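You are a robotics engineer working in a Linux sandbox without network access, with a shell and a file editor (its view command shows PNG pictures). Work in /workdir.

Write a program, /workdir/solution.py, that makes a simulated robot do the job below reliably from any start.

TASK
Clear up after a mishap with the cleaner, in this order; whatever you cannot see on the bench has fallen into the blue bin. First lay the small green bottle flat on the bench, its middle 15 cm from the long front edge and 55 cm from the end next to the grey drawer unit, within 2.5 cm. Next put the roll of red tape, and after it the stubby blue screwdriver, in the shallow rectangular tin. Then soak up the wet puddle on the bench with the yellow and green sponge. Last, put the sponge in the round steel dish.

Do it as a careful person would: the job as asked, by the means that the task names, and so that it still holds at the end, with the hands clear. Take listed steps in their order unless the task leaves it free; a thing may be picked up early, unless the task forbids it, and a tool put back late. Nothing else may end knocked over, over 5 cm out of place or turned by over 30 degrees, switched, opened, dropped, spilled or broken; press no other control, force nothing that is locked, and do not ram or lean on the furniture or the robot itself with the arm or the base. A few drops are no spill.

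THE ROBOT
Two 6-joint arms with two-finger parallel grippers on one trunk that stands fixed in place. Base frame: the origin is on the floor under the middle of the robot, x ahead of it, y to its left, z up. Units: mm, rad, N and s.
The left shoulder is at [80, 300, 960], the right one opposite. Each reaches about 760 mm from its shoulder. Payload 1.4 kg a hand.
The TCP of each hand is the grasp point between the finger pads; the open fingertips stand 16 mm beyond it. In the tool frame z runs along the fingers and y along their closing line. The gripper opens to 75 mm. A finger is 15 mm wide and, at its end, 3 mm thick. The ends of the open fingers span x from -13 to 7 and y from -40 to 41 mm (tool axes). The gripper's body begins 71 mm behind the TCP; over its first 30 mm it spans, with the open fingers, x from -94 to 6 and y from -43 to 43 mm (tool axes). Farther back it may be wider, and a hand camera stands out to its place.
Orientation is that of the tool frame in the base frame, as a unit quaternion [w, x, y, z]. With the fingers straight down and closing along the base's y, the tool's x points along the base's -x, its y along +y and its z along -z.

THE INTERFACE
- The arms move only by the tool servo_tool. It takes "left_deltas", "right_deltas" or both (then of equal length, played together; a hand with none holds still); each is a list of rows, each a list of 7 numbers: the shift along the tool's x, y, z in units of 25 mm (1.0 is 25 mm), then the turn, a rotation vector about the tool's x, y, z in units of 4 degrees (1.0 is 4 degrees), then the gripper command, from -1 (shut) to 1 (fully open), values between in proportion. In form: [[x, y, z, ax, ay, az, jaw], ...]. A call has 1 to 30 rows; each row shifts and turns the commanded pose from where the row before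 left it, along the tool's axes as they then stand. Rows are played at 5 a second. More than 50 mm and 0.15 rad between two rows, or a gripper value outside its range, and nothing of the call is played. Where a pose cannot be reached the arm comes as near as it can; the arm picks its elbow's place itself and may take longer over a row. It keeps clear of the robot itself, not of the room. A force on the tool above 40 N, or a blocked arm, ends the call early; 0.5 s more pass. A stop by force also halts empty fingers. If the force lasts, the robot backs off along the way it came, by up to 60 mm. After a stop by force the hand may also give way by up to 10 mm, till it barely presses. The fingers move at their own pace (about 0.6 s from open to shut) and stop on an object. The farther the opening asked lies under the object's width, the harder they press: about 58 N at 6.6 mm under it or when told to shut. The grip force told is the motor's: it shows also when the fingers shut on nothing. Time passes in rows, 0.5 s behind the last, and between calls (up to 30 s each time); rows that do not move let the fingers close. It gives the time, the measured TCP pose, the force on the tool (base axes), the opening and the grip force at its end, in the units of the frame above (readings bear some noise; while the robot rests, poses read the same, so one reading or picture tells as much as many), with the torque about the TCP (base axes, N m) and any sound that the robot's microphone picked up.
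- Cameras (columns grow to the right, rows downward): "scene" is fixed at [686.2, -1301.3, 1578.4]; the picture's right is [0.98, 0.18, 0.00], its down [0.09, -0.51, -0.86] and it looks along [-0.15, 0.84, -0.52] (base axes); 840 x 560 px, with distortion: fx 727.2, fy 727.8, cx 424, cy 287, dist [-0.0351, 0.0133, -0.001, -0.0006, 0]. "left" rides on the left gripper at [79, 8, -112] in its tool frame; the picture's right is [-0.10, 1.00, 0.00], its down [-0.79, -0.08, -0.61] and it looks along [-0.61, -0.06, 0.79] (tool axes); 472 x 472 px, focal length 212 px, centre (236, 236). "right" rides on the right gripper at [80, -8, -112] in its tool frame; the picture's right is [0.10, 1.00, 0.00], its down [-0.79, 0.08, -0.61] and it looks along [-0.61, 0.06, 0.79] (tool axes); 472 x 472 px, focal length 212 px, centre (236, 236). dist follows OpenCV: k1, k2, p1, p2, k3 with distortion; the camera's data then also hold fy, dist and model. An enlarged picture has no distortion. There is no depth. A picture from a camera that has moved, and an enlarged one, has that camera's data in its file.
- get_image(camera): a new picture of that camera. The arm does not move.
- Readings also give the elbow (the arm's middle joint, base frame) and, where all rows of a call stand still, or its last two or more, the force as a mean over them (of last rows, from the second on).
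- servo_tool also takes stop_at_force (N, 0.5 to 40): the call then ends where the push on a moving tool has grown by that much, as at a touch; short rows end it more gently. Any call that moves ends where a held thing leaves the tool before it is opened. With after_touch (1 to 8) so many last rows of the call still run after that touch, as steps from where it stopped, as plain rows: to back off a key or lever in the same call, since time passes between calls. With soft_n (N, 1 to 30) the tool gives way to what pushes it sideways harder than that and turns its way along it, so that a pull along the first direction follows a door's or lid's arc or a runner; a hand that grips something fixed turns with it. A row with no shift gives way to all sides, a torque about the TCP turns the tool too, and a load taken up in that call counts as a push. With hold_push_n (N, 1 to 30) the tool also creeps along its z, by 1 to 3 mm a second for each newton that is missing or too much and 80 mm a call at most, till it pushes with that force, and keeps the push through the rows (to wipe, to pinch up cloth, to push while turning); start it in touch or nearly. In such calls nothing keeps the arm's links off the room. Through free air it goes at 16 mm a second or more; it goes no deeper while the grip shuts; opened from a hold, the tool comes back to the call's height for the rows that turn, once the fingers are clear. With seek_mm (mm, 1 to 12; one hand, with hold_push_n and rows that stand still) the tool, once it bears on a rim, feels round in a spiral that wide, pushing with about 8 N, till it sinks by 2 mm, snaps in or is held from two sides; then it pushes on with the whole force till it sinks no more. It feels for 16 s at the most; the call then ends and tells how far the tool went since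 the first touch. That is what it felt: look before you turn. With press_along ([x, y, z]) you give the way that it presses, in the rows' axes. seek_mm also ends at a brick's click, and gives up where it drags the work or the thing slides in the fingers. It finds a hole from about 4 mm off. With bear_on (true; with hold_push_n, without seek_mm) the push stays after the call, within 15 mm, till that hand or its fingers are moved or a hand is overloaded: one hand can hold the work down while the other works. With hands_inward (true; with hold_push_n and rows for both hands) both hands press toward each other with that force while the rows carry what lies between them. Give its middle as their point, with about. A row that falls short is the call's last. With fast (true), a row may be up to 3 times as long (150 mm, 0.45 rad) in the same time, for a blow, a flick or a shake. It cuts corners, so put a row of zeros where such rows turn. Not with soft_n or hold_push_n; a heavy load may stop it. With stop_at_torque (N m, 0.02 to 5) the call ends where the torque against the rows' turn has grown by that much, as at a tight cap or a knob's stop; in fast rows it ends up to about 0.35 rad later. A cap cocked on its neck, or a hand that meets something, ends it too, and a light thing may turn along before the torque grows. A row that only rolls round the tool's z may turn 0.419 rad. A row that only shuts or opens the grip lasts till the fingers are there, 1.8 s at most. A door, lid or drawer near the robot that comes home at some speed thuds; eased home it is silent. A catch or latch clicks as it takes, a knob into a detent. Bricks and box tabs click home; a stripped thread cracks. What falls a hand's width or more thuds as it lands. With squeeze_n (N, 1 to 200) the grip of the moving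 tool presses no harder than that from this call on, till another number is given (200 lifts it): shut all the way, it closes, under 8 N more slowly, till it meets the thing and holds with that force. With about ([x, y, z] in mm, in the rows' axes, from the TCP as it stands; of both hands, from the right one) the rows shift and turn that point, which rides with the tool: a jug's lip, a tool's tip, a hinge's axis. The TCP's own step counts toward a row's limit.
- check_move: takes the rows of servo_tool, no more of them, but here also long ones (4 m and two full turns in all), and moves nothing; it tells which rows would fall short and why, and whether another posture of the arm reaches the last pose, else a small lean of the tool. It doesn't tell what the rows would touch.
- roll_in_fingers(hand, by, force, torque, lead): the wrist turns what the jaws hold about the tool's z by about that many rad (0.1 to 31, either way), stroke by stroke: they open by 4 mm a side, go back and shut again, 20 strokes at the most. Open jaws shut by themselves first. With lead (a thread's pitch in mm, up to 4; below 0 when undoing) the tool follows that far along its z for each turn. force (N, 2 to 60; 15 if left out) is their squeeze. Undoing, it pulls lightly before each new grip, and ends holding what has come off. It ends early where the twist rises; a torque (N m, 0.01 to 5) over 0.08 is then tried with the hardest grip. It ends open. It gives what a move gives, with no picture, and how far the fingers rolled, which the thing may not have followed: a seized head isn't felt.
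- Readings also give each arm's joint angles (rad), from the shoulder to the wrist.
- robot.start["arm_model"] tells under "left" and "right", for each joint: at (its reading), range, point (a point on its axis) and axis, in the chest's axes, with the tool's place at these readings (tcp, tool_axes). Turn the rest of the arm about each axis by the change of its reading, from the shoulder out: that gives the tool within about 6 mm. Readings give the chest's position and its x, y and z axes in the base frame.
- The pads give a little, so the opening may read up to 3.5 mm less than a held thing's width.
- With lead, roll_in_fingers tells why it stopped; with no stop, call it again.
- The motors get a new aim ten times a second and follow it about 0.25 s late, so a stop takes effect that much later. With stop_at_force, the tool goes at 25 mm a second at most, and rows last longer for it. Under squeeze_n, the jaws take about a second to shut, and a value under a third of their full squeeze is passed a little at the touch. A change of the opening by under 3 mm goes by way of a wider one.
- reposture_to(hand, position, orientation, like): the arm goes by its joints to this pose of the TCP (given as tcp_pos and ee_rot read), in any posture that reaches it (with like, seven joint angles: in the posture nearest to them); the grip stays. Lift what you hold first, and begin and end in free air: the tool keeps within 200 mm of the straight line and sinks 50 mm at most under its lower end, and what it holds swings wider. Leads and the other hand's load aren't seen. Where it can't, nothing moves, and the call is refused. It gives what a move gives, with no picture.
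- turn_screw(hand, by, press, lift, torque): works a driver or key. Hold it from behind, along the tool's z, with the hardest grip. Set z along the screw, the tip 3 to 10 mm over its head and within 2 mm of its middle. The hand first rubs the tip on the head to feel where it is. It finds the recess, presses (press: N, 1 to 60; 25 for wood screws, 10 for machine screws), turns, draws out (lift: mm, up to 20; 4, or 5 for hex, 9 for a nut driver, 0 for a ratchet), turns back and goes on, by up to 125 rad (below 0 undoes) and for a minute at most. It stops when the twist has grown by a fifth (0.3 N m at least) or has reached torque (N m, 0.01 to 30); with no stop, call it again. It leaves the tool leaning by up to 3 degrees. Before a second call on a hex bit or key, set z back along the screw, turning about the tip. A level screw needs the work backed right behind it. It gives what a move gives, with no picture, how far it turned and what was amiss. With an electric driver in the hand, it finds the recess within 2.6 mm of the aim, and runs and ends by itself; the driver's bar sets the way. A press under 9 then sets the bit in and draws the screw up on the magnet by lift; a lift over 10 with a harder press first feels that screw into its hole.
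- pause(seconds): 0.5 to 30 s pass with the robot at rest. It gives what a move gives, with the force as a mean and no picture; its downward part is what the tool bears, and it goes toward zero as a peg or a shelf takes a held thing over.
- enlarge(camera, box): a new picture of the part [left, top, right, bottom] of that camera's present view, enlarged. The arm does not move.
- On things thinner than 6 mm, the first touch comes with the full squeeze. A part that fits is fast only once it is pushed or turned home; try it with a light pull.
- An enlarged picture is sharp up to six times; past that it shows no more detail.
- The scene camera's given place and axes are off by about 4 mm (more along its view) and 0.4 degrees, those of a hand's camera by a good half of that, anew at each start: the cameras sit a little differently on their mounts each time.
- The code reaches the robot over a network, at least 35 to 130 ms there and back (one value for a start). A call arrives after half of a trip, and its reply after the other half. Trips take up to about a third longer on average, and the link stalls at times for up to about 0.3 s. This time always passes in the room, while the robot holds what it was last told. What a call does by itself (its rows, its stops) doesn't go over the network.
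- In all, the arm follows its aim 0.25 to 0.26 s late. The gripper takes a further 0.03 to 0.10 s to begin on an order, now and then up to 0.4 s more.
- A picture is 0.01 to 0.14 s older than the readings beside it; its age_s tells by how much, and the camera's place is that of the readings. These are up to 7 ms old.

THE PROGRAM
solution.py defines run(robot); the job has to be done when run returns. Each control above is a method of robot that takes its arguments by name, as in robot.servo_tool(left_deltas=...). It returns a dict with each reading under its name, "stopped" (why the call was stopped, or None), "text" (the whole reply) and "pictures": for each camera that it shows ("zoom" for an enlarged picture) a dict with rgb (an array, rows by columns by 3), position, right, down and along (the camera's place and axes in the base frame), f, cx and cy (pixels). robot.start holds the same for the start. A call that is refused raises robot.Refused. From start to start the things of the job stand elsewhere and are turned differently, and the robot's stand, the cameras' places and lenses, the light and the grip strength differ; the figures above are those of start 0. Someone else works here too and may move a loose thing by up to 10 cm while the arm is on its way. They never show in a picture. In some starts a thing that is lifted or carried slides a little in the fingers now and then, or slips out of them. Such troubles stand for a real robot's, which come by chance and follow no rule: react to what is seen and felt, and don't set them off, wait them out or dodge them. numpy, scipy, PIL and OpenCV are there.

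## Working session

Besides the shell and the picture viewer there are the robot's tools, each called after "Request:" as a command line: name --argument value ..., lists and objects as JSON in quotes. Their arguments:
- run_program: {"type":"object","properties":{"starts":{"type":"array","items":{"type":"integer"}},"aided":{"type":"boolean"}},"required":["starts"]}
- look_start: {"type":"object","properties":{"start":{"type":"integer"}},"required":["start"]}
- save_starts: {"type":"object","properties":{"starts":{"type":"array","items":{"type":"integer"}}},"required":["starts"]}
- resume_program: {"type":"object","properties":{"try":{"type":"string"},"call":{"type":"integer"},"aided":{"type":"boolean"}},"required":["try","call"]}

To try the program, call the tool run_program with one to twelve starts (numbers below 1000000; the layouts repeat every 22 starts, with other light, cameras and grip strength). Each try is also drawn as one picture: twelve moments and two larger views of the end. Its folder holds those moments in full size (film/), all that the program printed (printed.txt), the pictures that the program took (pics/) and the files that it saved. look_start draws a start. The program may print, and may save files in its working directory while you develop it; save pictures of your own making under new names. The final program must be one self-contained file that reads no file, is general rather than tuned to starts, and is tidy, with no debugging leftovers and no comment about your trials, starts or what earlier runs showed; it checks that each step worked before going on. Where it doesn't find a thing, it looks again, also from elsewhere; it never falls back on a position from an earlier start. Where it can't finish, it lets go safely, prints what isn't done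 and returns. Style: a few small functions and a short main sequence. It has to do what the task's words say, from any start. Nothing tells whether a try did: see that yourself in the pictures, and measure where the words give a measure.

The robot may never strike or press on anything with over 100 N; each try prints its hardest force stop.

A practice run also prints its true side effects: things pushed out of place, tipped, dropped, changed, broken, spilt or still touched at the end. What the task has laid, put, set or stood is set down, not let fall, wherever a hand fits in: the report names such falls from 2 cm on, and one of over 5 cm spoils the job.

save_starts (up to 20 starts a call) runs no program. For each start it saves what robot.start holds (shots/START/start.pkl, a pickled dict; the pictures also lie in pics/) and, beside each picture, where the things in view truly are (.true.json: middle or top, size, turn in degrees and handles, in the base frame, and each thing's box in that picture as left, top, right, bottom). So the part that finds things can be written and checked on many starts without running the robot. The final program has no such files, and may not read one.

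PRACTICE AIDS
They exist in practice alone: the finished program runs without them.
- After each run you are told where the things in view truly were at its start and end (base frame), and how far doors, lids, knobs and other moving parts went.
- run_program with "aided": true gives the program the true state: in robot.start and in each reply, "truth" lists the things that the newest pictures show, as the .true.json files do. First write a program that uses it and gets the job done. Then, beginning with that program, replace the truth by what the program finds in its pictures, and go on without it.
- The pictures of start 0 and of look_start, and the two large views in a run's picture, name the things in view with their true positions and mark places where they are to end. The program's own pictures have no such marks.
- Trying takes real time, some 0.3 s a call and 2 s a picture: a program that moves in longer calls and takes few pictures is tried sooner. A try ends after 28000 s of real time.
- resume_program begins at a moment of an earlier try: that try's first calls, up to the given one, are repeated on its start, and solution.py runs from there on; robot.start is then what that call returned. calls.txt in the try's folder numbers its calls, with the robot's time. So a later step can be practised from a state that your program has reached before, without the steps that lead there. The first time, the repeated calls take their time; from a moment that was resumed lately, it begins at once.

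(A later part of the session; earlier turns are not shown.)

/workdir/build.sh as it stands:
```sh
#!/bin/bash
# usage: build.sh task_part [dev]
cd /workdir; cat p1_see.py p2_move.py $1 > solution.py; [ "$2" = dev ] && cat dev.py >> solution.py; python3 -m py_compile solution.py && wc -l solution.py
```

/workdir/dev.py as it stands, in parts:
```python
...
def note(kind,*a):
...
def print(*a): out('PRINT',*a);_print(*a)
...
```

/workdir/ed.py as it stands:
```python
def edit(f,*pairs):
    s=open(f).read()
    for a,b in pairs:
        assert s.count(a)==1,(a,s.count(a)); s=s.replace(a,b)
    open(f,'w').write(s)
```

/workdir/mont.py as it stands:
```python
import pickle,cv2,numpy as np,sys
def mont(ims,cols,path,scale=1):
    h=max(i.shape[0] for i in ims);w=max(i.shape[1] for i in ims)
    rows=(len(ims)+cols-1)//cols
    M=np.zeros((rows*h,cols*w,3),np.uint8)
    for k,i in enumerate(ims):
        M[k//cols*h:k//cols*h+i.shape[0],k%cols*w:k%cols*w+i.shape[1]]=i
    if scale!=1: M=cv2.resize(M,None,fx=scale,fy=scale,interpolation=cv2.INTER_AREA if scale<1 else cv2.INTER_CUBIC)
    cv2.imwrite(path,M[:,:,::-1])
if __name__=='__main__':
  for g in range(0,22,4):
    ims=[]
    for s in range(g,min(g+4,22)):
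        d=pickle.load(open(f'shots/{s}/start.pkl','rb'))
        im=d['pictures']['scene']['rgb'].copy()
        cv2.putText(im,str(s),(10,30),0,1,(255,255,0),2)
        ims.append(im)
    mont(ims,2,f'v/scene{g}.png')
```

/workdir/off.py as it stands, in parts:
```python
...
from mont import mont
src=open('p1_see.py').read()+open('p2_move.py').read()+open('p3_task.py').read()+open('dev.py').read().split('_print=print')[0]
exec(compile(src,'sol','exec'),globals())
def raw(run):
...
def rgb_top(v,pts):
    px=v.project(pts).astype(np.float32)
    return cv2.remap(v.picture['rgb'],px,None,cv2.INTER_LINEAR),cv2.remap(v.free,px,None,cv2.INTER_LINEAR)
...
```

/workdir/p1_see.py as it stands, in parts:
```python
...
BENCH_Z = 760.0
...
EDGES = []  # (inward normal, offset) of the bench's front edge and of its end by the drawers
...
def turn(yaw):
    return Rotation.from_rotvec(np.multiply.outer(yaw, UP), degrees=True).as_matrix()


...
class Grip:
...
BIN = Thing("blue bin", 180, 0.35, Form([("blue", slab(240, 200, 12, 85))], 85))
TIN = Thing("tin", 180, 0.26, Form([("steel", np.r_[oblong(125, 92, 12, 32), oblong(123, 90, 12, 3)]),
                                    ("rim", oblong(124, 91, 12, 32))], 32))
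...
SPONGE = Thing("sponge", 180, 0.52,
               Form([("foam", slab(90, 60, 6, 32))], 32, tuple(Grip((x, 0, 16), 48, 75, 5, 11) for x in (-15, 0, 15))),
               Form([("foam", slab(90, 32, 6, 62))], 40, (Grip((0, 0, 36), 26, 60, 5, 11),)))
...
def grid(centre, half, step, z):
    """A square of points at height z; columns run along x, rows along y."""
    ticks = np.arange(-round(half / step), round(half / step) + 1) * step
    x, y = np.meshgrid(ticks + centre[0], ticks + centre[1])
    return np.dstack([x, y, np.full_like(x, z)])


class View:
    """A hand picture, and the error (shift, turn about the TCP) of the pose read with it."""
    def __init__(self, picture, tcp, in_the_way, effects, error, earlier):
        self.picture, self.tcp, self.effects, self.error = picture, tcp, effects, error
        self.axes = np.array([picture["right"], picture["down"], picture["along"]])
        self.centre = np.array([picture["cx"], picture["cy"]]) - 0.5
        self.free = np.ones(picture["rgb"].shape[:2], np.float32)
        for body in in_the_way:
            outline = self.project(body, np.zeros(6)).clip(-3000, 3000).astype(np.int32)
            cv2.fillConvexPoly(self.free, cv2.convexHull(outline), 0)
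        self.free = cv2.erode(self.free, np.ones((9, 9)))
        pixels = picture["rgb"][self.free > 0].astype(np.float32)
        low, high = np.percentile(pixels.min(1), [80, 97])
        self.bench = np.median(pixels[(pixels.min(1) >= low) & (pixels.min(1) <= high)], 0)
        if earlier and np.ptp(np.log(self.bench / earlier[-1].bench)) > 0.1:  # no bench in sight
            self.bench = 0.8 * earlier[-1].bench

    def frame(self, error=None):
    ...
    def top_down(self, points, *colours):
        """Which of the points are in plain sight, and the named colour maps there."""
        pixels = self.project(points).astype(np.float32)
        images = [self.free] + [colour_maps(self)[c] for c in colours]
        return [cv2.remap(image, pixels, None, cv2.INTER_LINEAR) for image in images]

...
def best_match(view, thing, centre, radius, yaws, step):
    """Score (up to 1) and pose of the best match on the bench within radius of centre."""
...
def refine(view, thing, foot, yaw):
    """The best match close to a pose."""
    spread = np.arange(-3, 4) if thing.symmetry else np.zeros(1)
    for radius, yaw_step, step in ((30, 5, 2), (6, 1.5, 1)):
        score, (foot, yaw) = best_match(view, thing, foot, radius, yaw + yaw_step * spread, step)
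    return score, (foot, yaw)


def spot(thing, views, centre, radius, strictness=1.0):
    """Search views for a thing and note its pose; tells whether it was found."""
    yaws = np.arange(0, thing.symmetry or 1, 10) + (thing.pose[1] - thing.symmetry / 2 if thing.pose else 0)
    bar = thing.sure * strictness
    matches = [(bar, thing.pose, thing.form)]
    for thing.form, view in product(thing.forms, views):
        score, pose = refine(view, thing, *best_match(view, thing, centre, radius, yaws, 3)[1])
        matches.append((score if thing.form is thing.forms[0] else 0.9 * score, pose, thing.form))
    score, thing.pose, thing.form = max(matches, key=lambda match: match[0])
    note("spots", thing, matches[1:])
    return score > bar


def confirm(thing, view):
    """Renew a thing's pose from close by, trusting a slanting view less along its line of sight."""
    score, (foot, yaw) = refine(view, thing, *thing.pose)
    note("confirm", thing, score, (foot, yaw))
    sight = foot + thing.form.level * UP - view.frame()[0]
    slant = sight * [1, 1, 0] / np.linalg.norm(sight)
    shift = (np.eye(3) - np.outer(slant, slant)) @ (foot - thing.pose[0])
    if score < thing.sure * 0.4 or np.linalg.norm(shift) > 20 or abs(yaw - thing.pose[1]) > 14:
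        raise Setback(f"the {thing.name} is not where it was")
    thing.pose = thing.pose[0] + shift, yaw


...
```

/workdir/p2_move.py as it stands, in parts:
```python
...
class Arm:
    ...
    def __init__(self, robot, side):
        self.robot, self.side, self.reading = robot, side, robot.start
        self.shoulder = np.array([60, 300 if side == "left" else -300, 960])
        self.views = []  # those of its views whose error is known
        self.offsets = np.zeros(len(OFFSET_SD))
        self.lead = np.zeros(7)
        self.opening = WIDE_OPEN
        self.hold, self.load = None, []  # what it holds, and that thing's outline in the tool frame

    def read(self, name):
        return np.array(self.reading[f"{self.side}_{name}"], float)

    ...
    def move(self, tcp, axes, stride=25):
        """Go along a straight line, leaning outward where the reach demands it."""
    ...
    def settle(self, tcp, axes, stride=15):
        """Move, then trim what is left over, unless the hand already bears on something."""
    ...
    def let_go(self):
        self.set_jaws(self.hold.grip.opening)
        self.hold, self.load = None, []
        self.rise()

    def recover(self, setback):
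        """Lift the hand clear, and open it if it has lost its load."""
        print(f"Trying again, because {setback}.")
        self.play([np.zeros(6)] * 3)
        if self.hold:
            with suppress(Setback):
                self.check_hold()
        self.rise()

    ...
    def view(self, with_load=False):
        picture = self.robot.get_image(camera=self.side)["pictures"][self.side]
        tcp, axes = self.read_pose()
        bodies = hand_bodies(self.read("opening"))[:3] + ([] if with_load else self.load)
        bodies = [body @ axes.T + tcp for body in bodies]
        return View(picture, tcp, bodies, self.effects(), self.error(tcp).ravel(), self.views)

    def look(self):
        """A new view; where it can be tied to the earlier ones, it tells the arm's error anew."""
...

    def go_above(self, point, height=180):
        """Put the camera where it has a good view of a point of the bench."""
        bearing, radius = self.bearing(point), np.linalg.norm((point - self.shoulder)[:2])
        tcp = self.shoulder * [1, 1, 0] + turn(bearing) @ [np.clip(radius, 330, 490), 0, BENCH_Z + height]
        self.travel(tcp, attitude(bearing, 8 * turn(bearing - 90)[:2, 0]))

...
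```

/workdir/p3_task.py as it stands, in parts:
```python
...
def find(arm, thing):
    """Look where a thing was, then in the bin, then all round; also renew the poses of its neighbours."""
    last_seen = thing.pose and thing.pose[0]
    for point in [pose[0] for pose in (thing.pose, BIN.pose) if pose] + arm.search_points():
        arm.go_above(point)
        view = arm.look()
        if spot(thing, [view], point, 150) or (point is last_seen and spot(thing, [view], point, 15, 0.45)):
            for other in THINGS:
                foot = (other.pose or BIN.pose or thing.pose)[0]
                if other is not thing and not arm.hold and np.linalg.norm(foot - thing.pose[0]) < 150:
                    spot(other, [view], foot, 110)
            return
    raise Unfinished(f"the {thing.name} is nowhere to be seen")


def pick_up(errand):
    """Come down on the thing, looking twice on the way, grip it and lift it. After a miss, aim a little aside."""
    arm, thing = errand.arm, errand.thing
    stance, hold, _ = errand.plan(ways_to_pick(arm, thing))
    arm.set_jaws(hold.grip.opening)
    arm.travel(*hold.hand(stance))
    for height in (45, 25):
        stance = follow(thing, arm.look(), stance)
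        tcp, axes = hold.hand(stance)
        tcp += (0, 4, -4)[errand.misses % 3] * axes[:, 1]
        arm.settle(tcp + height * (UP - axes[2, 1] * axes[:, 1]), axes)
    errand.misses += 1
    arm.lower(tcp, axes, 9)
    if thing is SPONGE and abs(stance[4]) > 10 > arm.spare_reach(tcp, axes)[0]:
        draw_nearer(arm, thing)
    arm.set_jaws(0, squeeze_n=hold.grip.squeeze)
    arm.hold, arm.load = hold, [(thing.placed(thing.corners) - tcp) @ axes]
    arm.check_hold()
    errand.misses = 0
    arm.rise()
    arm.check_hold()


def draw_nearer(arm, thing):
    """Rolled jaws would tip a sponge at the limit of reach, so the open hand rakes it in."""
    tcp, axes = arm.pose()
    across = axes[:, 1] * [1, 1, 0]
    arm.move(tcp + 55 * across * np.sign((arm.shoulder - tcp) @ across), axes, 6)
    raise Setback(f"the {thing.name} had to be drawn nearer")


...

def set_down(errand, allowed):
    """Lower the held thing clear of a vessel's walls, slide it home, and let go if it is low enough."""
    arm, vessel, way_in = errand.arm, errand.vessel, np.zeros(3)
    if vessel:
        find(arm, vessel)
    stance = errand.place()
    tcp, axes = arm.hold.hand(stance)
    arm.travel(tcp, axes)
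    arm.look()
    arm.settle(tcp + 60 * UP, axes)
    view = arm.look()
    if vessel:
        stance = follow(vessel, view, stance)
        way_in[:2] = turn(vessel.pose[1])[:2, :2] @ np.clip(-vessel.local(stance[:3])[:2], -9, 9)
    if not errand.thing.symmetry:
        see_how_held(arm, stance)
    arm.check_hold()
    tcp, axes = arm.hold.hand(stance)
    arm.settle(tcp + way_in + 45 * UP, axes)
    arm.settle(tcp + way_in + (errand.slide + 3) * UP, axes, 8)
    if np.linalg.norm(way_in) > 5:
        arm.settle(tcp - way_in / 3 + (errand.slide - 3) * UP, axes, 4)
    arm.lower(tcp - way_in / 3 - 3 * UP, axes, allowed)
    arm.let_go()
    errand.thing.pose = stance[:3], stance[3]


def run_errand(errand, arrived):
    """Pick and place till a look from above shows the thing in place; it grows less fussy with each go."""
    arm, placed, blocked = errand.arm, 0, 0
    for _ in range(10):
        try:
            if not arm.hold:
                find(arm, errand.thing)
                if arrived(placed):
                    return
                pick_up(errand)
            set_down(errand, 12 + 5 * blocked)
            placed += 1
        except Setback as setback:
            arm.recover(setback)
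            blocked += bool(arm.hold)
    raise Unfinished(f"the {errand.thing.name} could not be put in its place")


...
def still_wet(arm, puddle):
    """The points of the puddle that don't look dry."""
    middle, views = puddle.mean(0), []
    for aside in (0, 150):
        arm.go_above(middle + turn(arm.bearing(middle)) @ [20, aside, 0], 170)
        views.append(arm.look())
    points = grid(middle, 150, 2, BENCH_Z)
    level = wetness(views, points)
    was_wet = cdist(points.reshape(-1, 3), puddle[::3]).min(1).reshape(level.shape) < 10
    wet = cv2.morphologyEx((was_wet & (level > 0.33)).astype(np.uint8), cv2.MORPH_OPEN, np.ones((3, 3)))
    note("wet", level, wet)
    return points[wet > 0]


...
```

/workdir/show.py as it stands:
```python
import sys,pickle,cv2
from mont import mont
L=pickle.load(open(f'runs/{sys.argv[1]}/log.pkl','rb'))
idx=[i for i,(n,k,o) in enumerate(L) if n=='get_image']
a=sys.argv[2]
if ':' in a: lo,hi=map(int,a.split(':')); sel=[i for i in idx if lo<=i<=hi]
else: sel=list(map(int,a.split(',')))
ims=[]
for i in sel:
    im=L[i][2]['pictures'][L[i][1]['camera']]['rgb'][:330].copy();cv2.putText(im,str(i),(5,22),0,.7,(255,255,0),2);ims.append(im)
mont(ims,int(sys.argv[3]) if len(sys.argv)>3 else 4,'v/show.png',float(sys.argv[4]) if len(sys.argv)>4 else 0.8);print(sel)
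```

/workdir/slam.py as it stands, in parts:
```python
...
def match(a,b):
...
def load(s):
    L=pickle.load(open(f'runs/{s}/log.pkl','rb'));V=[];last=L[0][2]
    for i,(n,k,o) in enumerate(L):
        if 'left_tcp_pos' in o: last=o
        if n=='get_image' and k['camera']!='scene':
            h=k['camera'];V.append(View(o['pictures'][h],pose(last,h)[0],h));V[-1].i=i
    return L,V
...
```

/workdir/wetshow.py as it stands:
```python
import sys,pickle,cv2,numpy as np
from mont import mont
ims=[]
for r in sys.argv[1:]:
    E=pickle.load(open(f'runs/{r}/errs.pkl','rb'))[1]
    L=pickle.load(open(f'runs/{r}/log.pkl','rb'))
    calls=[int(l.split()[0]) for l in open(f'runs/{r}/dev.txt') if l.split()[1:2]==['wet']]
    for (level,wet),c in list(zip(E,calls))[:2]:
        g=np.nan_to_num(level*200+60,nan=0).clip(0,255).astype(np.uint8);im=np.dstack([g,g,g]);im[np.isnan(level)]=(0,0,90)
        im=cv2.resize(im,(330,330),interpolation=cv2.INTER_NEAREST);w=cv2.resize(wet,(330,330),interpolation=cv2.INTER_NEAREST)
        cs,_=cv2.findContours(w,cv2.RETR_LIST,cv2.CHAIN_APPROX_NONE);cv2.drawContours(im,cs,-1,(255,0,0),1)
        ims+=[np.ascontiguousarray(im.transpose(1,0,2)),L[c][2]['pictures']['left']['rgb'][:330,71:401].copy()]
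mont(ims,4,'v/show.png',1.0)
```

```bash
cd /workdir; for d in runs/014_*; do tail -1 $d/dev.txt; done; grep -n " tin \|PLACE\|held" runs/014_start38/dev.txt | sed 's/  */ /g; s/array//g' | cut -c1-110 | head -24; grep "sponge" runs/014_start44/dev.txt | head -24 | sed 's/  */ /g; s/array//g' | cut -c1-120; grep -B8 -A8 "PRINT" runs/014_start49/dev.txt | grep tape | sed 's/  */ /g; s/array//g' | cut -c1-110
```

```text
227 cpu 71 MB 441
316 cpu 70 MB 453
221 cpu 60 MB 407
220 cpu 66 MB 415
219 cpu 61 MB 438
315 cpu 75 MB 461
10: 14 spot tin 0.49 [ 566. -544.] 158 err [ 0. -2.] -0 z776 tilt 0 
35: 31 PLACE sponge 2.5 (0, 0, 16) 180 50 [496. 468. 760. 195. 0.] 
74: 61 PLACE bottle 2.3 (5, 0, 22) 0 25 [528. -12. 760. 25. 0.] 
118: 96 spot tin 0.31 [ 567. -546.] 158 err [ 1. -4.] -0 z776 tilt 0 
119: 96 PLACE tape 7.0 (0, 24, 9.5) 180 30 [ 598. -546. 764. 478. 0.] loc [-29. -11.] 320
124:100 confirm tin 0.36 [ 567. -545.] 158 err [ 1. -3.] -0 z776 tilt 0 
125:101 held [(0.46, ([9.1, 4.2])), (0.49, ([ 2.2, -0.1])), (0.43, ([-4.1, -3.4]))]
143:117 spot tin 0.29 [ 571. -546.] 158 err [ 0. -3.] -0 z776 tilt 0 
166:134 spot tin 0.29 [ 562. -525.] 68 err [-9. 18.] 90 z776 tilt 0 
167:134 PLACE screwdriver 35.7 (2, 0, 16.5) 0 10 [ 559. -487. 764. 248. 12.] loc [35. 17.] 180
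173:139 confirm tin 0.17 LOW [ 589. -548.] 70 err [18. -5.] -89 z776 tilt 0 
174:139 PRINT Trying again, because the tin is not where it was.
178:143 spot tin 0.29 [ 562. -525.] 68 err [-9. 18.] 90 z776 tilt 0 
179:143 PLACE screwdriver 35.7 (2, 0, 16.5) 0 10 [ 559. -487. 764. 248. 12.] loc [35. 17.] 180
185:148 confirm tin 0.17 LOW [ 589. -548.] 70 err [18. -5.] -89 z776 tilt 0 
186:148 PRINT Trying again, because the tin is not where it was.
190:152 spot tin 0.28 [ 562. -524.] 68 err [-9. 19.] 90 z776 tilt 0 
191:152 PLACE screwdriver 36.8 (2, 0, 16.5) 0 10 [ 559. -486. 764. 248. 12.] loc [35. 17.] 180
196:156 confirm tin 0.17 LOW [ 589. -548.] 70 err [18. -5.] -89 z776 tilt 0 
197:156 PRINT Trying again, because the tin is not where it was.
201:160 spot tin 0.27 [ 563. -525.] 68 err [-8. 18.] 90 z776 tilt 0 
202:160 PLACE screwdriver 35.7 (2, 0, 16.5) 0 10 [ 560. -487. 764. 248. 12.] loc [35. 17.] 180
207:164 confirm tin 0.16 LOW [ 590. -548.] 70 err [19. -5.] -89 z776 tilt 0 
208:164 PRINT Trying again, because the tin is not where it was.
 14 spot sponge 0.39 LOW [648. 102.] -3 err [-10. -11.] 83 z776 tilt None forms 0.39 0.30 0.18 0.17 0.21 0.22 0.20 0.14
 16 spot sponge 0.30 LOW [ 517. -212.] 107 err [-141. -325.] 13 z776 tilt None forms 0.30 0.30
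 18 spot sponge 0.81 [661. 113.] 94 err [3. 0.] -0 z776 tilt None forms 0.81 0.27
 20 spot sponge 0.73 [660. 114.] 94 err [2. 1.] -0 z776 tilt None forms 0.73 0.39
 20 PLAN sponge 113.4 (15, 0, 16) 180 40 [660. 114. 760. 94. 18.] [522. 510. 760. 195. 0.] 
 23 confirm sponge 0.90 [661. 114.] 94 err [3. 1.] -0 z776 tilt None 
 29 confirm sponge 0.84 [660. 116.] 94 err [2. 3.] -0 z776 tilt None 
 37 PRINT Trying again, because the sponge had to be drawn nearer.
 42 spot sponge 0.76 [644. 113.] 104 err [1. 1.] 1 z776 tilt None forms 0.76 0.43
 42 PLAN sponge 51.1 (-15, 0, 16) 180 40 [644. 113. 760. 104. 12.] [522. 510. 760. 195. 0.] 
 45 confirm sponge 0.68 [645. 114.] 102 err [2. 2.] -0 z776 tilt None 
 47 confirm sponge 0.89 [645. 114.] 102 err [2. 2.] -0 z776 tilt None 
 56 PRINT Trying again, because the sponge had to be drawn nearer.
 61 spot sponge 0.78 [611. 118.] 85 err [2. 1.] -1 z776 tilt None forms 0.78 0.56
 61 PLAN sponge 30.3 (0, 0, 16) 0 0 [611. 118. 760. 85. -15.] [522. 470. 760. 120. 0.] 
 64 confirm sponge 0.79 [611. 117.] 86 err [ 2. -0.] 0 z776 tilt None 
 70 confirm sponge 0.91 [611. 117.] 86 err [ 2. -0.] 0 z776 tilt None 
 79 PRINT Trying again, because the sponge had to be drawn nearer.
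 84 spot sponge 0.84 [572. 120.] 88 err [2. 1.] -1 z776 tilt None forms 0.84 0.64
 84 PLAN sponge 8.9 (0, 0, 16) 180 25 [572. 120. 760. 88. 6.] [522. 510. 760. 195. 0.] 
 87 confirm sponge 0.92 [573. 121.] 88 err [3. 2.] -1 z776 tilt None 
 92 confirm sponge 0.91 [573. 121.] 88 err [3. 2.] -1 z776 tilt None 
100 PLACE sponge 1.5 (0, 0, 16) 180 25 [522. 510. 760. 195. 0.] 
117 spot sponge 0.90 [522. 512.] 196 err [ 2. -2.] -1 z776 tilt None forms 0.90 0.40
 75 PLAN tape 7.6 (0, 24, 9.5) 0 15 [ 542. -172. 764. 70. 0.] [ 463. -526. 764. 377. 0.] loc [-28. -11.] 310
 78 confirm tape 0.90 [ 542. -172.] 0 err [ 1. -4.] 0 z773 tilt 0 
 80 confirm tape 0.76 [ 578. -182.] 0 err [-4. -5.] 0 z773 tilt 0 
 80 PRINT Trying again, because the tape is not where it was.
 84 spot tape 0.88 [ 585. -181.] 0 err [ 3. -4.] 0 z773 tilt 0 
 84 PLAN tape 8.7 (0, 24, 9.5) 0 5 [ 585. -181. 764. 90. -3.] [ 463. -526. 764. 387. 0.] loc [-28. -11.] 320
```

```bash
cd /workdir && export OMP_NUM_THREADS=1 && python3 show.py 014_start38 96,117,134,139 4 0.8; sed -n '/^ 29 confirm/,/^ 39/p' runs/014_start44/dev.txt | sed 's/  */ /g' | cut -c1-100;  python3 - <<'E'
import pickle
L=pickle.load(open('/workdir/runs/014_start44/log.pkl','rb'))
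for i in range(30,40):
    for t in L[i][2].get('truth') or []:
        if t['name']=='sponge': print(i,t['centre'],t['top_z'],end=' | ')
E
```

```text
[96, 117, 134, 139]
 29 confirm sponge 0.84 [660. 116.] 94 err [2. 3.] -0 z776 tilt None 
 30 move l [653. 130. 806.] [-93. -40. -18.] d [ 3. -2. 3.] F [ 7. -2. 0.] o 75.0 sp -1
 31 trim l [646. 133. 795.] [-93. -39. -16.] d [-4. 1. -7.] F [ 2. -1. 0.] o 75.0 sp 0
 32 trim l [651. 132. 801.] [-93. -40. -18.] d [ 0. -0. -1.] F [ 0. -0. -3.] o 75.0 sp 1
 33 move l [657. 132. 787.] [-94. -40. -18.] d [-1. -1. 7.] F [-12. 2. 3.] o 75.0 sp -0
 34 trim l [657. 132. 786.] [-94. -40. -18.] d [-0. -0. 7.] F [-9. 2. 4.] o 75.0 sp -1
 35 trim l [658. 132. 786.] [-93. -40. -18.] d [ 0. -1. 6.] F [-10. 2. 4.] o 75.0 sp -3
 36 trim l [657. 131. 785.] [-93. -41. -18.] d [-0. -2. 6.] F [-10. 2. 7.] o 75.0 sp -2
 37 move l [634. 129. 789.] [-96. -41. -22.] d [29. 1. 4.] F [ 9. -0. 0.] o 74.6 sp 40
 37 PRINT Trying again, because the sponge had to be drawn nearer.
 39 move l [613. 131. 796.] [-94. -39. -17.] d [-22. 2. -28.] F [-1. -1. -2.] o 74.8 sp 36
30 [658.0, 113.0, 776.0] 792.0 | 31 [658.0, 113.0, 776.0] 792.0 | 32 [658.0, 113.0, 776.0] 792.0 | 33 [659.0, 113.0, 776.0] 792.0 | 34 [659.0, 113.0, 776.0] 792.0 | 35 [659.0, 113.0, 776.0] 792.0 | 36 [659.0, 113.0, 776.0] 792.0 | 37 [659.0, 113.0, 776.0] 792.0 | 38 [659.0, 113.0, 776.0] 792.0 | 39 [643.0, 112.0, 776.0] 792.0 | 
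```

View /workdir/v/show.png

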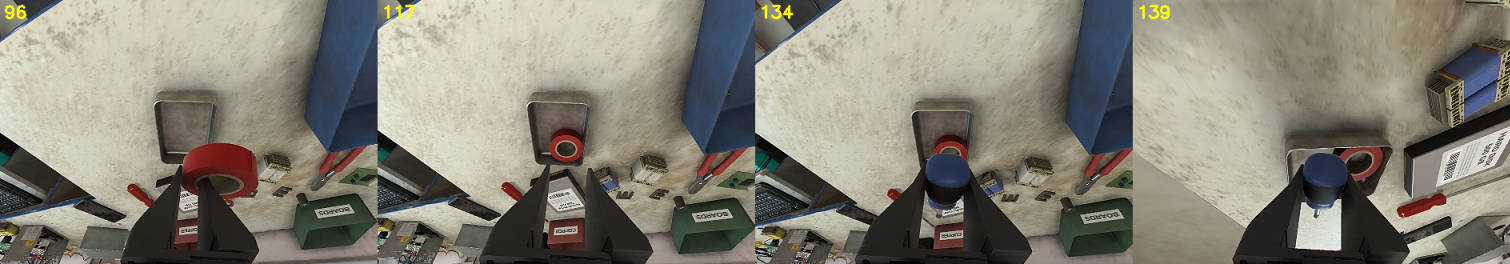

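```bash
cd /workdir && export OMP_NUM_THREADS=1 OPENBLAS_NUM_THREADS=1 && cat > t22.py <<'E'
# tin/dish scores: true pose against best rival, in all looks of the runs
from off import *
import re
for run in sys.argv[1:]:
    R={r.i:r for r in raw(run)};ERR=pickle.load(open(f'runs/{run}/errs.pkl','rb'))[0]
    B=[r.T[BIN] for r in R.values() if BIN in r.T][0];EDGES[:]=[(np.array([1.,0,0]),B[0][0]-140),(np.array([0,-1.,0]),-(B[0][1]+760))]
    seen=set();line=[]
    for l in open(f'runs/{run}/dev.txt'):
        w=l.split()
        if w[1] in('spot','confirm') and w[2]=='tin' and int(w[0]) in ERR and w[0] not in seen and len(seen)<7:
            seen.add(w[0]);r=R[int(w[0])];c=r.T[TIN]
            v=View(r.picture,r.tcp,r.bodies,None,ERR[r.i],[])
            sc,(f,yaw)=refine(v,TIN,np.r_[c[0][:2],760],c[1])
            rv=best_match(v,TIN,c[0],150,c[1]+np.arange(40,141,10),3)
            rs=refine(v,TIN,*rv[1])[0]
            line.append('%s%d %s>%.2f/%.2f'%(w[1][0],r.i,w[3],sc,rs))
    print(run,' '.join(line))
E
python3 t22.py 014_start38 014_start44 014_start47 014_start49 014_start54 013_start7 013_start16 013_start9
```

```text
014_start38 s96 0.31>0.32/0.26 c100 0.36>0.36/0.33 s117 0.29>0.29/0.26 s134 0.29>0.24/0.29 c139 0.17>0.24/0.20 s143 0.29>0.26/0.28 c148 0.17>0.24/0.19
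014_start44 s175 0.34>0.34/0.24 c180 0.40>0.40/0.27 s201 0.37>0.36/0.18 s220 0.34>0.34/0.22 c227 0.38>0.40/0.23 s243 0.40>0.41/0.20
014_start47 s92 0.39>0.40/0.29 c99 0.30>0.30/0.23 s113 0.47>0.47/0.27 s130 0.35>0.40/0.25 c138 0.25>0.29/0.17 s152 0.43>0.43/0.22
014_start49 s103 0.29>0.48/0.24 c107 0.24>0.36/0.22 s120 0.32>0.47/0.24 s136 0.38>0.43/0.20 c141 0.24>0.29/0.17 s152 0.44>0.43/0.17
014_start54 s94 0.30>0.34/0.21 c98 0.45>0.46/0.29 s111 0.42>0.42/0.12 s131 0.29>0.34/0.15 c135 0.15>0.22/0.18 s149 0.41>0.40/0.17
013_start7 s100 0.33>0.39/0.27 c104 0.23>0.25/0.19 s117 0.40>0.40/0.21 s149 0.25>0.30/0.20 c153 0.35>0.39/0.23 s163 0.20>0.33/0.22
013_start16 s100 0.20>0.26/0.24 c108 0.28>0.27/0.30 s122 0.39>0.39/0.28 s138 0.27>0.28/0.24 c143 0.32>0.36/0.21 s160 0.44>0.44/0.25
013_start9 s83 0.40>0.43/0.23 c87 0.41>0.42/0.23 s101 0.46>0.46/0.22 s117 0.38>0.39/0.20 c122 0.24>0.31/0.18 s134 0.42>0.43/0.21
```

```bash
cd /workdir && export OMP_NUM_THREADS=1 OPENBLAS_NUM_THREADS=1 && grep -h " tin " runs/014_start49/dev.txt runs/013_start7/dev.txt | grep -v PRINT | sed 's/  */ /g' | cut -c1-80; cat > t23.py <<'E'
from off import *
ims=[]
for run,i in (('014_start49',120),('013_start7',163),('014_start38',134),('013_start16',100),('014_start54',135)):
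    R={r.i:r for r in raw(run)};ERR=pickle.load(open(f'runs/{run}/errs.pkl','rb'))[0];r=R[i];c=r.T[TIN]
    v=View(r.picture,r.tcp,r.bodies,None,ERR[r.i],[]);print(v.bench)
    pts=grid(c[0],100,0.8,792);rgb,_=rgb_top(v,pts);f,a,b=v.top_down(pts,'steel','rim')
    ims.append([rgb]+[np.dstack([(m*255).astype(np.uint8)]*3) for m in (a,b)])
mont([ims[j][k] for k in range(3) for j in range(len(ims))],len(ims),'v/show.png',1.0)
E
python3 t23.py
```

```text
 14 spot tin 0.55 [ 464. -495.] 67 err [-1. -6.] 0 z776 tilt 0 
103 spot tin 0.29 [ 466. -496.] 68 err [ 1. -7.] 2 z776 tilt 0 
107 confirm tin 0.24 LOW [ 467. -496.] 68 err [ 2. -7.] 2 z776 tilt 0 
120 spot tin 0.32 [ 469. -502.] 68 err [ 2. -8.] 0 z776 tilt 0 
136 spot tin 0.38 [ 467. -502.] 68 err [-0. -8.] 0 z776 tilt 0 
141 confirm tin 0.24 LOW [ 468. -501.] 68 err [ 1. -7.] 0 z776 tilt 0 
152 spot tin 0.44 [ 467. -500.] 72 err [-0. -8.] 2 z776 tilt 0 
 14 spot tin 0.44 [ 498. -387.] 40 err [-1. 1.] -1 z776 tilt 0 
100 spot tin 0.33 [ 499. -388.] 40 err [0. 0.] -1 z776 tilt 0 
104 confirm tin 0.23 LOW [ 497. -389.] 40 err [-2. -1.] -1 z776 tilt 0 
117 spot tin 0.40 [ 489. -386.] 38 err [-1. -1.] -0 z776 tilt 0 
149 spot tin 0.25 LOW [ 490. -385.] 38 err [ 0. -0.] -0 z776 tilt 0 
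149 spot tin 0.25 LOW [ 490. -385.] 38 err [ 0. -0.] -0 z776 tilt 0 
153 confirm tin 0.35 [ 490. -385.] 38 err [ 0. -0.] -0 z776 tilt 0 
163 spot tin 0.20 LOW [ 593. -352.] 0 err [95. 38.] -38 z776 tilt 0 
[218. 217. 204.]
[241. 229. 205.]
[202. 201. 183.]
[214. 207. 187.]
[212. 230. 227.]
```

View /workdir/v/show.png

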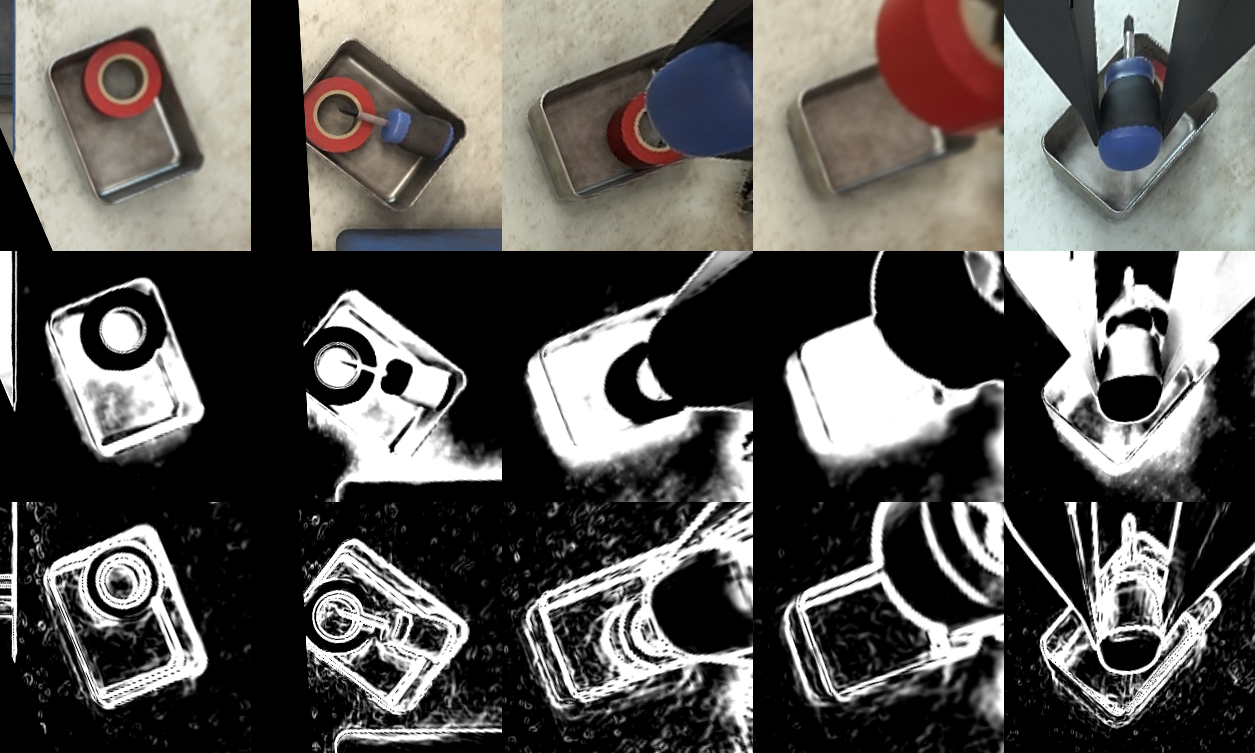

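```bash
cd /workdir && export OMP_NUM_THREADS=1 OPENBLAS_NUM_THREADS=1 && cat > t24.py <<'E'
from off import *
for run in sys.argv[1:]:
    R=[r for r in raw(run) if r.side=='right']
    V=[View(r.picture,r.tcp,r.bodies,None,np.zeros(6),[]) for r in R]
    u=np.median([v.bench for v in V[:3]],0)
    print(run,u,' '.join('%d:%.2f/%.2f'%(r.i,np.ptp(np.log(v.bench/u)),v.bench[1]/u[1]) for r,v in zip(R,V)))
E
python3 t24.py 014_start49 014_start38 014_start54
```

```text
014_start49 [218. 216. 201.] 3:0.02/1.04 5:0.00/1.00 7:0.00/0.97 42:0.02/0.93 45:0.05/0.80 47:0.06/0.85 54:0.02/0.94 60:0.02/0.96 73:0.02/0.91 75:0.03/0.95 78:0.05/0.82 80:0.05/0.76 84:0.03/0.94 87:0.07/0.83 91:0.10/0.72 103:0.01/1.04 105:0.01/1.09 107:0.01/1.05 108:0.01/1.15 120:0.01/1.00 122:0.02/0.91 125:0.04/0.90 129:0.04/0.88 136:0.02/1.11 138:0.00/1.06 141:0.00/1.00 152:0.02/1.04 219:0.01/0.98
014_start38 [178. 176. 159.] 3:0.02/0.90 5:0.01/1.20 7:0.00/1.00 50:0.02/1.01 53:0.06/0.80 56:0.06/0.88 63:0.01/1.02 65:0.01/1.01 76:0.01/0.99 78:0.04/0.91 81:0.05/0.87 86:0.09/0.73 96:0.01/1.18 98:0.03/1.19 100:0.03/1.15 101:0.03/1.19 117:0.01/1.22 119:0.01/0.98 122:0.03/0.89 127:0.03/0.86 134:0.01/1.14 136:0.01/1.14 139:0.01/1.11 143:0.01/1.22 145:0.01/1.19 148:0.01/1.14 152:0.01/1.21 154:0.01/1.14 156:0.01/1.14 160:0.01/1.15 162:0.01/1.29 164:0.01/1.12 168:0.01/1.17 170:0.01/1.07 172:0.01/1.07 176:0.01/1.19 178:0.01/1.14 182:0.01/1.08 186:0.01/1.20 188:0.01/1.16 193:0.01/1.12 197:0.01/1.26 199:0.01/1.07 201:0.01/1.09 205:0.01/1.11 207:0.01/1.12 209:0.01/1.13 213:0.01/1.18 215:0.01/1.05 219:0.01/1.10
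014_start54 [181. 196. 191.] 3:0.02/0.89 5:0.01/1.15 7:0.00/1.00 51:0.03/1.03 54:0.08/0.82 56:0.08/0.86 63:0.03/0.94 69:0.02/0.96 77:0.04/1.03 79:0.02/0.95 82:0.04/0.77 86:0.05/0.66 94:0.01/1.21 96:0.01/1.08 98:0.01/1.15 99:0.01/1.09 111:0.01/1.08 113:0.03/0.88 117:0.03/0.81 123:0.03/0.99 131:0.01/1.14 133:0.02/1.10 135:0.01/1.17 149:0.01/1.18 218:0.03/0.91
```

```bash
cd /workdir && python3 - <<'E'
from ed import edit
edit('p1_see.py',
("""        if earlier and np.ptp(np.log(self.bench / earlier[-1].bench)) > 0.1:  # no bench in sight
            self.bench = 0.8 * earlier[-1].bench
""","""        usual = np.median([view.bench for view in earlier[:3] or [self]], 0)
        if np.ptp(np.log(self.bench / usual)) > 0.09:  # no bench in sight
            self.bench = 0.8 * usual
"""),
("tuple(Grip((x, 0, 16), 48, 75, 5, 11)","tuple(Grip((x, 0, 19), 48, 75, 5, 11)"),
("""def spot(thing, views, centre, radius, strictness=1.0):
    \"\"\"Search views for a thing and note its pose; tells whether it was found.\"\"\"
    yaws = np.arange(0, thing.symmetry or 1, 10) + (thing.pose[1] - thing.symmetry / 2 if thing.pose else 0)
    bar = thing.sure * strictness
    matches = [(bar, thing.pose, thing.form)]
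    for thing.form, view in product(thing.forms, views):
        score, pose = refine(view, thing, *best_match(view, thing, centre, radius, yaws, 3)[1])
        matches.append((score if thing.form is thing.forms[0] else 0.9 * score, pose, thing.form))
    score, thing.pose, thing.form = max(matches, key=lambda match: match[0])
    note("spots", thing, matches[1:])
    return score > bar
""","""def candidates(thing, view, centre, radius):
    \"\"\"The best match anywhere, and one where the thing last was, which needs less evidence.\"\"\"
    yaws = np.arange(0, thing.symmetry or 1, 10) + (thing.pose[1] - thing.symmetry / 2 if thing.pose else 0)
    yield refine(view, thing, *best_match(view, thing, centre, radius, yaws, 3)[1])
    if thing.pose:
        score, pose = refine(view, thing, *thing.pose)
        stayed = np.linalg.norm(pose[0] - thing.pose[0]) < 20 and score > 0.45 * thing.sure
        yield max(1.3 * score, thing.sure + score / 100) if stayed else score, pose


def spot(thing, views, centre, radius):
    \"\"\"Search views for a thing and note its pose; tells whether it was found.\"\"\"
    matches = [(thing.sure, thing.pose, thing.form)]
    for thing.form, view in product(thing.forms, views):
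        matches += [(score, pose, thing.form) for score, pose in candidates(thing, view, centre, radius)]
    score, thing.pose, thing.form = max(matches, key=lambda match: match[0] * match[2].favour)
    note("spots", thing, matches[1:])
    return score > thing.sure
"""))
E
grep -n "favour" p1_see.py
```

```text
350:    score, thing.pose, thing.form = max(matches, key=lambda match: match[0] * match[2].favour)
```

```bash
cd /workdir && python3 - <<'E'
from ed import edit
s=open('p1_see.py').read()
a=s.index('def candidates(');b=s.index('def confirm(')
s=s[:a]+'''def spot(thing, views, centre, radius):
    """Search views for a thing and note its pose, if found. Where it last was, less evidence will do."""
    yaws = np.arange(0, thing.symmetry or 1, 10) + (thing.pose[1] - thing.symmetry / 2 if thing.pose else 0)
    matches = [(thing.sure, thing.pose, thing.form)]
    for thing.form, view in product(thing.forms, views):
        favour = 1 if thing.form is thing.forms[0] else 0.9
        score, pose = refine(view, thing, *best_match(view, thing, centre, radius, yaws, 3)[1])
        matches.append((favour * score, pose, thing.form))
        if thing.pose:
            score, pose = refine(view, thing, *thing.pose)
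            stayed = np.linalg.norm(pose[0] - thing.pose[0]) < 20
            matches.append((favour * score + stayed * thing.sure / 2, pose, thing.form))
    score, thing.pose, thing.form = max(matches, key=lambda match: match[0])
    note("spots", thing, matches[1:])
    return score > thing.sure


'''+s[b:]
open('p1_see.py','w').write(s)
edit('p2_move.py',
("""        self.hold, self.load = None, []  # what it holds, and that thing's outline in the tool frame
""","""        self.hold, self.load = None, []  # what it holds, and that thing's outline in the tool frame
        self.setbacks = 0  # since it last picked or placed something
"""),
("""        print(f"Trying again, because {setback}.")
""","""        print(f"Trying again, because {setback}.")
        self.setbacks += 1
"""),
("""    def go_above(self, point, height=180):
        \"\"\"Put the camera where it has a good view of a point of the bench.\"\"\"
        bearing, radius = self.bearing(point), np.linalg.norm((point - self.shoulder)[:2])
        tcp = self.shoulder * [1, 1, 0] + turn(bearing) @ [np.clip(radius, 330, 490), 0, BENCH_Z + height]
""","""    def go_above(self, point, height=180, aside=0):
        \"\"\"Put the camera where it has a good view of a point of the bench, past what the hand holds.\"\"\"
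        bearing, radius = self.bearing(point), np.clip(np.linalg.norm((point - self.shoulder)[:2]), 330, 620)
        radius = 177 + 0.66 * radius if self.hold else min(radius, 490)
        tcp = self.shoulder * [1, 1, 0] + turn(bearing) @ [radius, aside, BENCH_Z + height]
"""))
edit('p3_task.py',
("""    last_seen = thing.pose and thing.pose[0]
""",""),
("""        arm.go_above(point)
        view = arm.look()
        if spot(thing, [view], point, 150) or (point is last_seen and spot(thing, [view], point, 15, 0.45)):
""","""        arm.go_above(point, aside=(0, 0, 80, -80)[arm.setbacks % 4])
        view = arm.look()
        if spot(thing, [view], point, 150):
"""),
("""    errand.misses = 0
""","""    errand.misses = arm.setbacks = 0
"""),
("""    arm.move(tcp + 55 * across * np.sign((arm.shoulder - tcp) @ across), axes, 6)
""","""    arm.settle(tcp + 55 * across * np.sign((arm.shoulder - tcp) @ across), axes, 6)
"""),
("def set_down(errand, allowed):","def set_down(errand):"),
("""axes, allowed)
    arm.let_go()
    errand.thing.pose = stance[:3], stance[3]
""","""axes, 10 + 4 * arm.setbacks)
    arm.let_go()
    errand.thing.pose, arm.setbacks = (stance[:3], stance[3]), 0
"""),
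("""    arm, placed, blocked = errand.arm, 0, 0
""","""    arm, placed = errand.arm, 0
"""),
("set_down(errand, 12 + 5 * blocked)","set_down(errand)"),
("""            blocked += bool(arm.hold)
""",""),
("""        arm.go_above(middle + turn(arm.bearing(middle)) @ [20, aside, 0], 170)
""","""        arm.go_above(middle, 170, aside)
"""))
E
./build.sh p3_task.py dev; python3 wetshow.py 014_start44 014_start47 014_start49 014_start54; grep -h " wet " runs/014_*/dev.txt | tr '\n' ' '
```

```text
1113 solution.py
292 wet 0 197 wet 0 201 wet 0 196 wet 0 288 wet 0 
```

View /workdir/v/show.png

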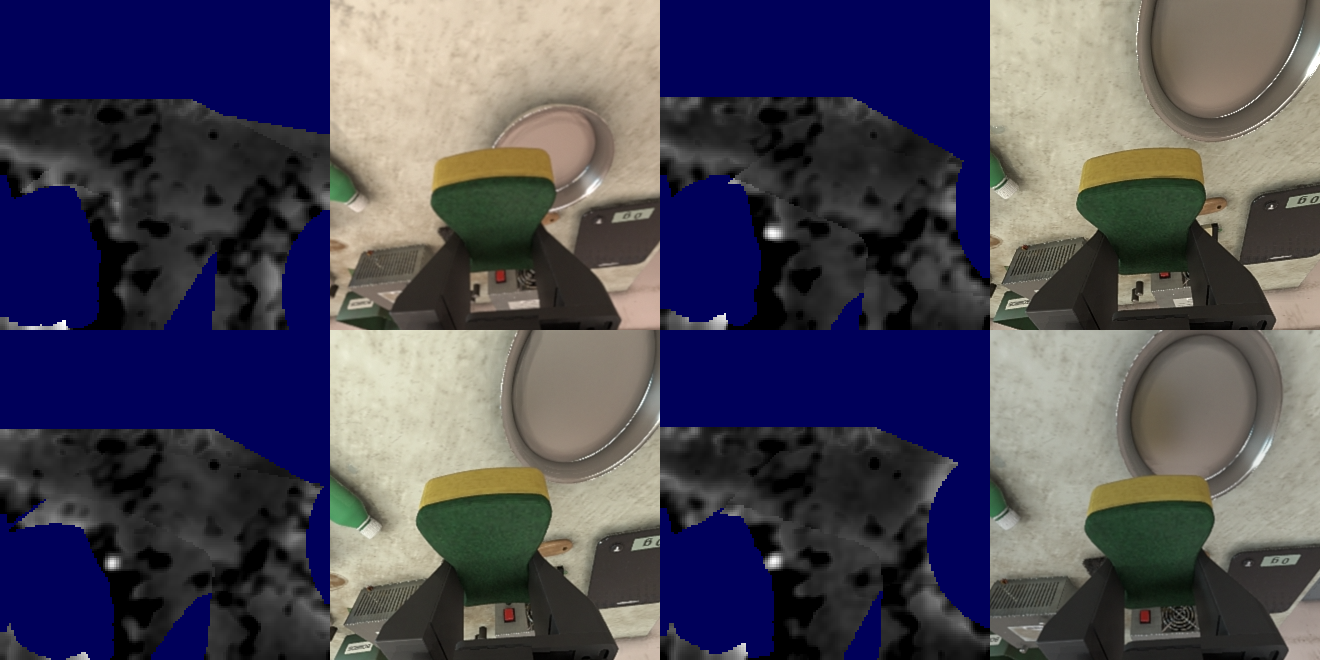

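```bash
cd /workdir && export OMP_NUM_THREADS=1 && cat > pud.py <<'E'
# before/after crops of the puddle's place (as read; no truth needed except the bin place, given from dev.txt)
import sys,pickle,cv2,re,numpy as np
from mont import mont
ims=[]
for r in sys.argv[1:]:
    L=pickle.load(open(f'runs/{r}/log.pkl','rb'));D=open(f'runs/{r}/dev.txt').read()
    c=np.array([float(x) for x in re.search(r'puddle \(\d+, array\(\[([^\]]*)\]',D).group(1).split(',')])
    wet=int(re.findall(r'(\d+) wet',D)[-1]);idx=[i for i,l in enumerate(L) if l[0]=='get_image']
    for i in (idx[3],max(j for j in idx if j<wet),idx[-1]):
        P=L[i][2]['pictures'][L[i][1]['camera']];t=np.arange(-110,110,.9);x,y=np.meshgrid(t,-t,indexing='ij')
        q=(np.dstack([c[0]-x,c[1]+y,0*x+760])-P['position'])@np.array([P['right'],P['down'],P['along']]).T
        im=cv2.remap(P['rgb'],(q[...,:2]/q[...,2:]*P['f']+236).astype(np.float32),None,cv2.INTER_CUBIC)
        im=np.clip((im.astype(float)-np.median(im,(0,1)))*2.2+150,0,255).astype(np.uint8)
        cv2.putText(im,r.split('start')[1]+':'+str(i),(5,20),0,.6,(255,0,0),2);ims.append(im)
mont(ims,6,'v/show.png',1.0)
E
python3 pud.py 014_start44 014_start47 014_start49 014_start54 014_start66 013_start22
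```

```text
(no output)
```

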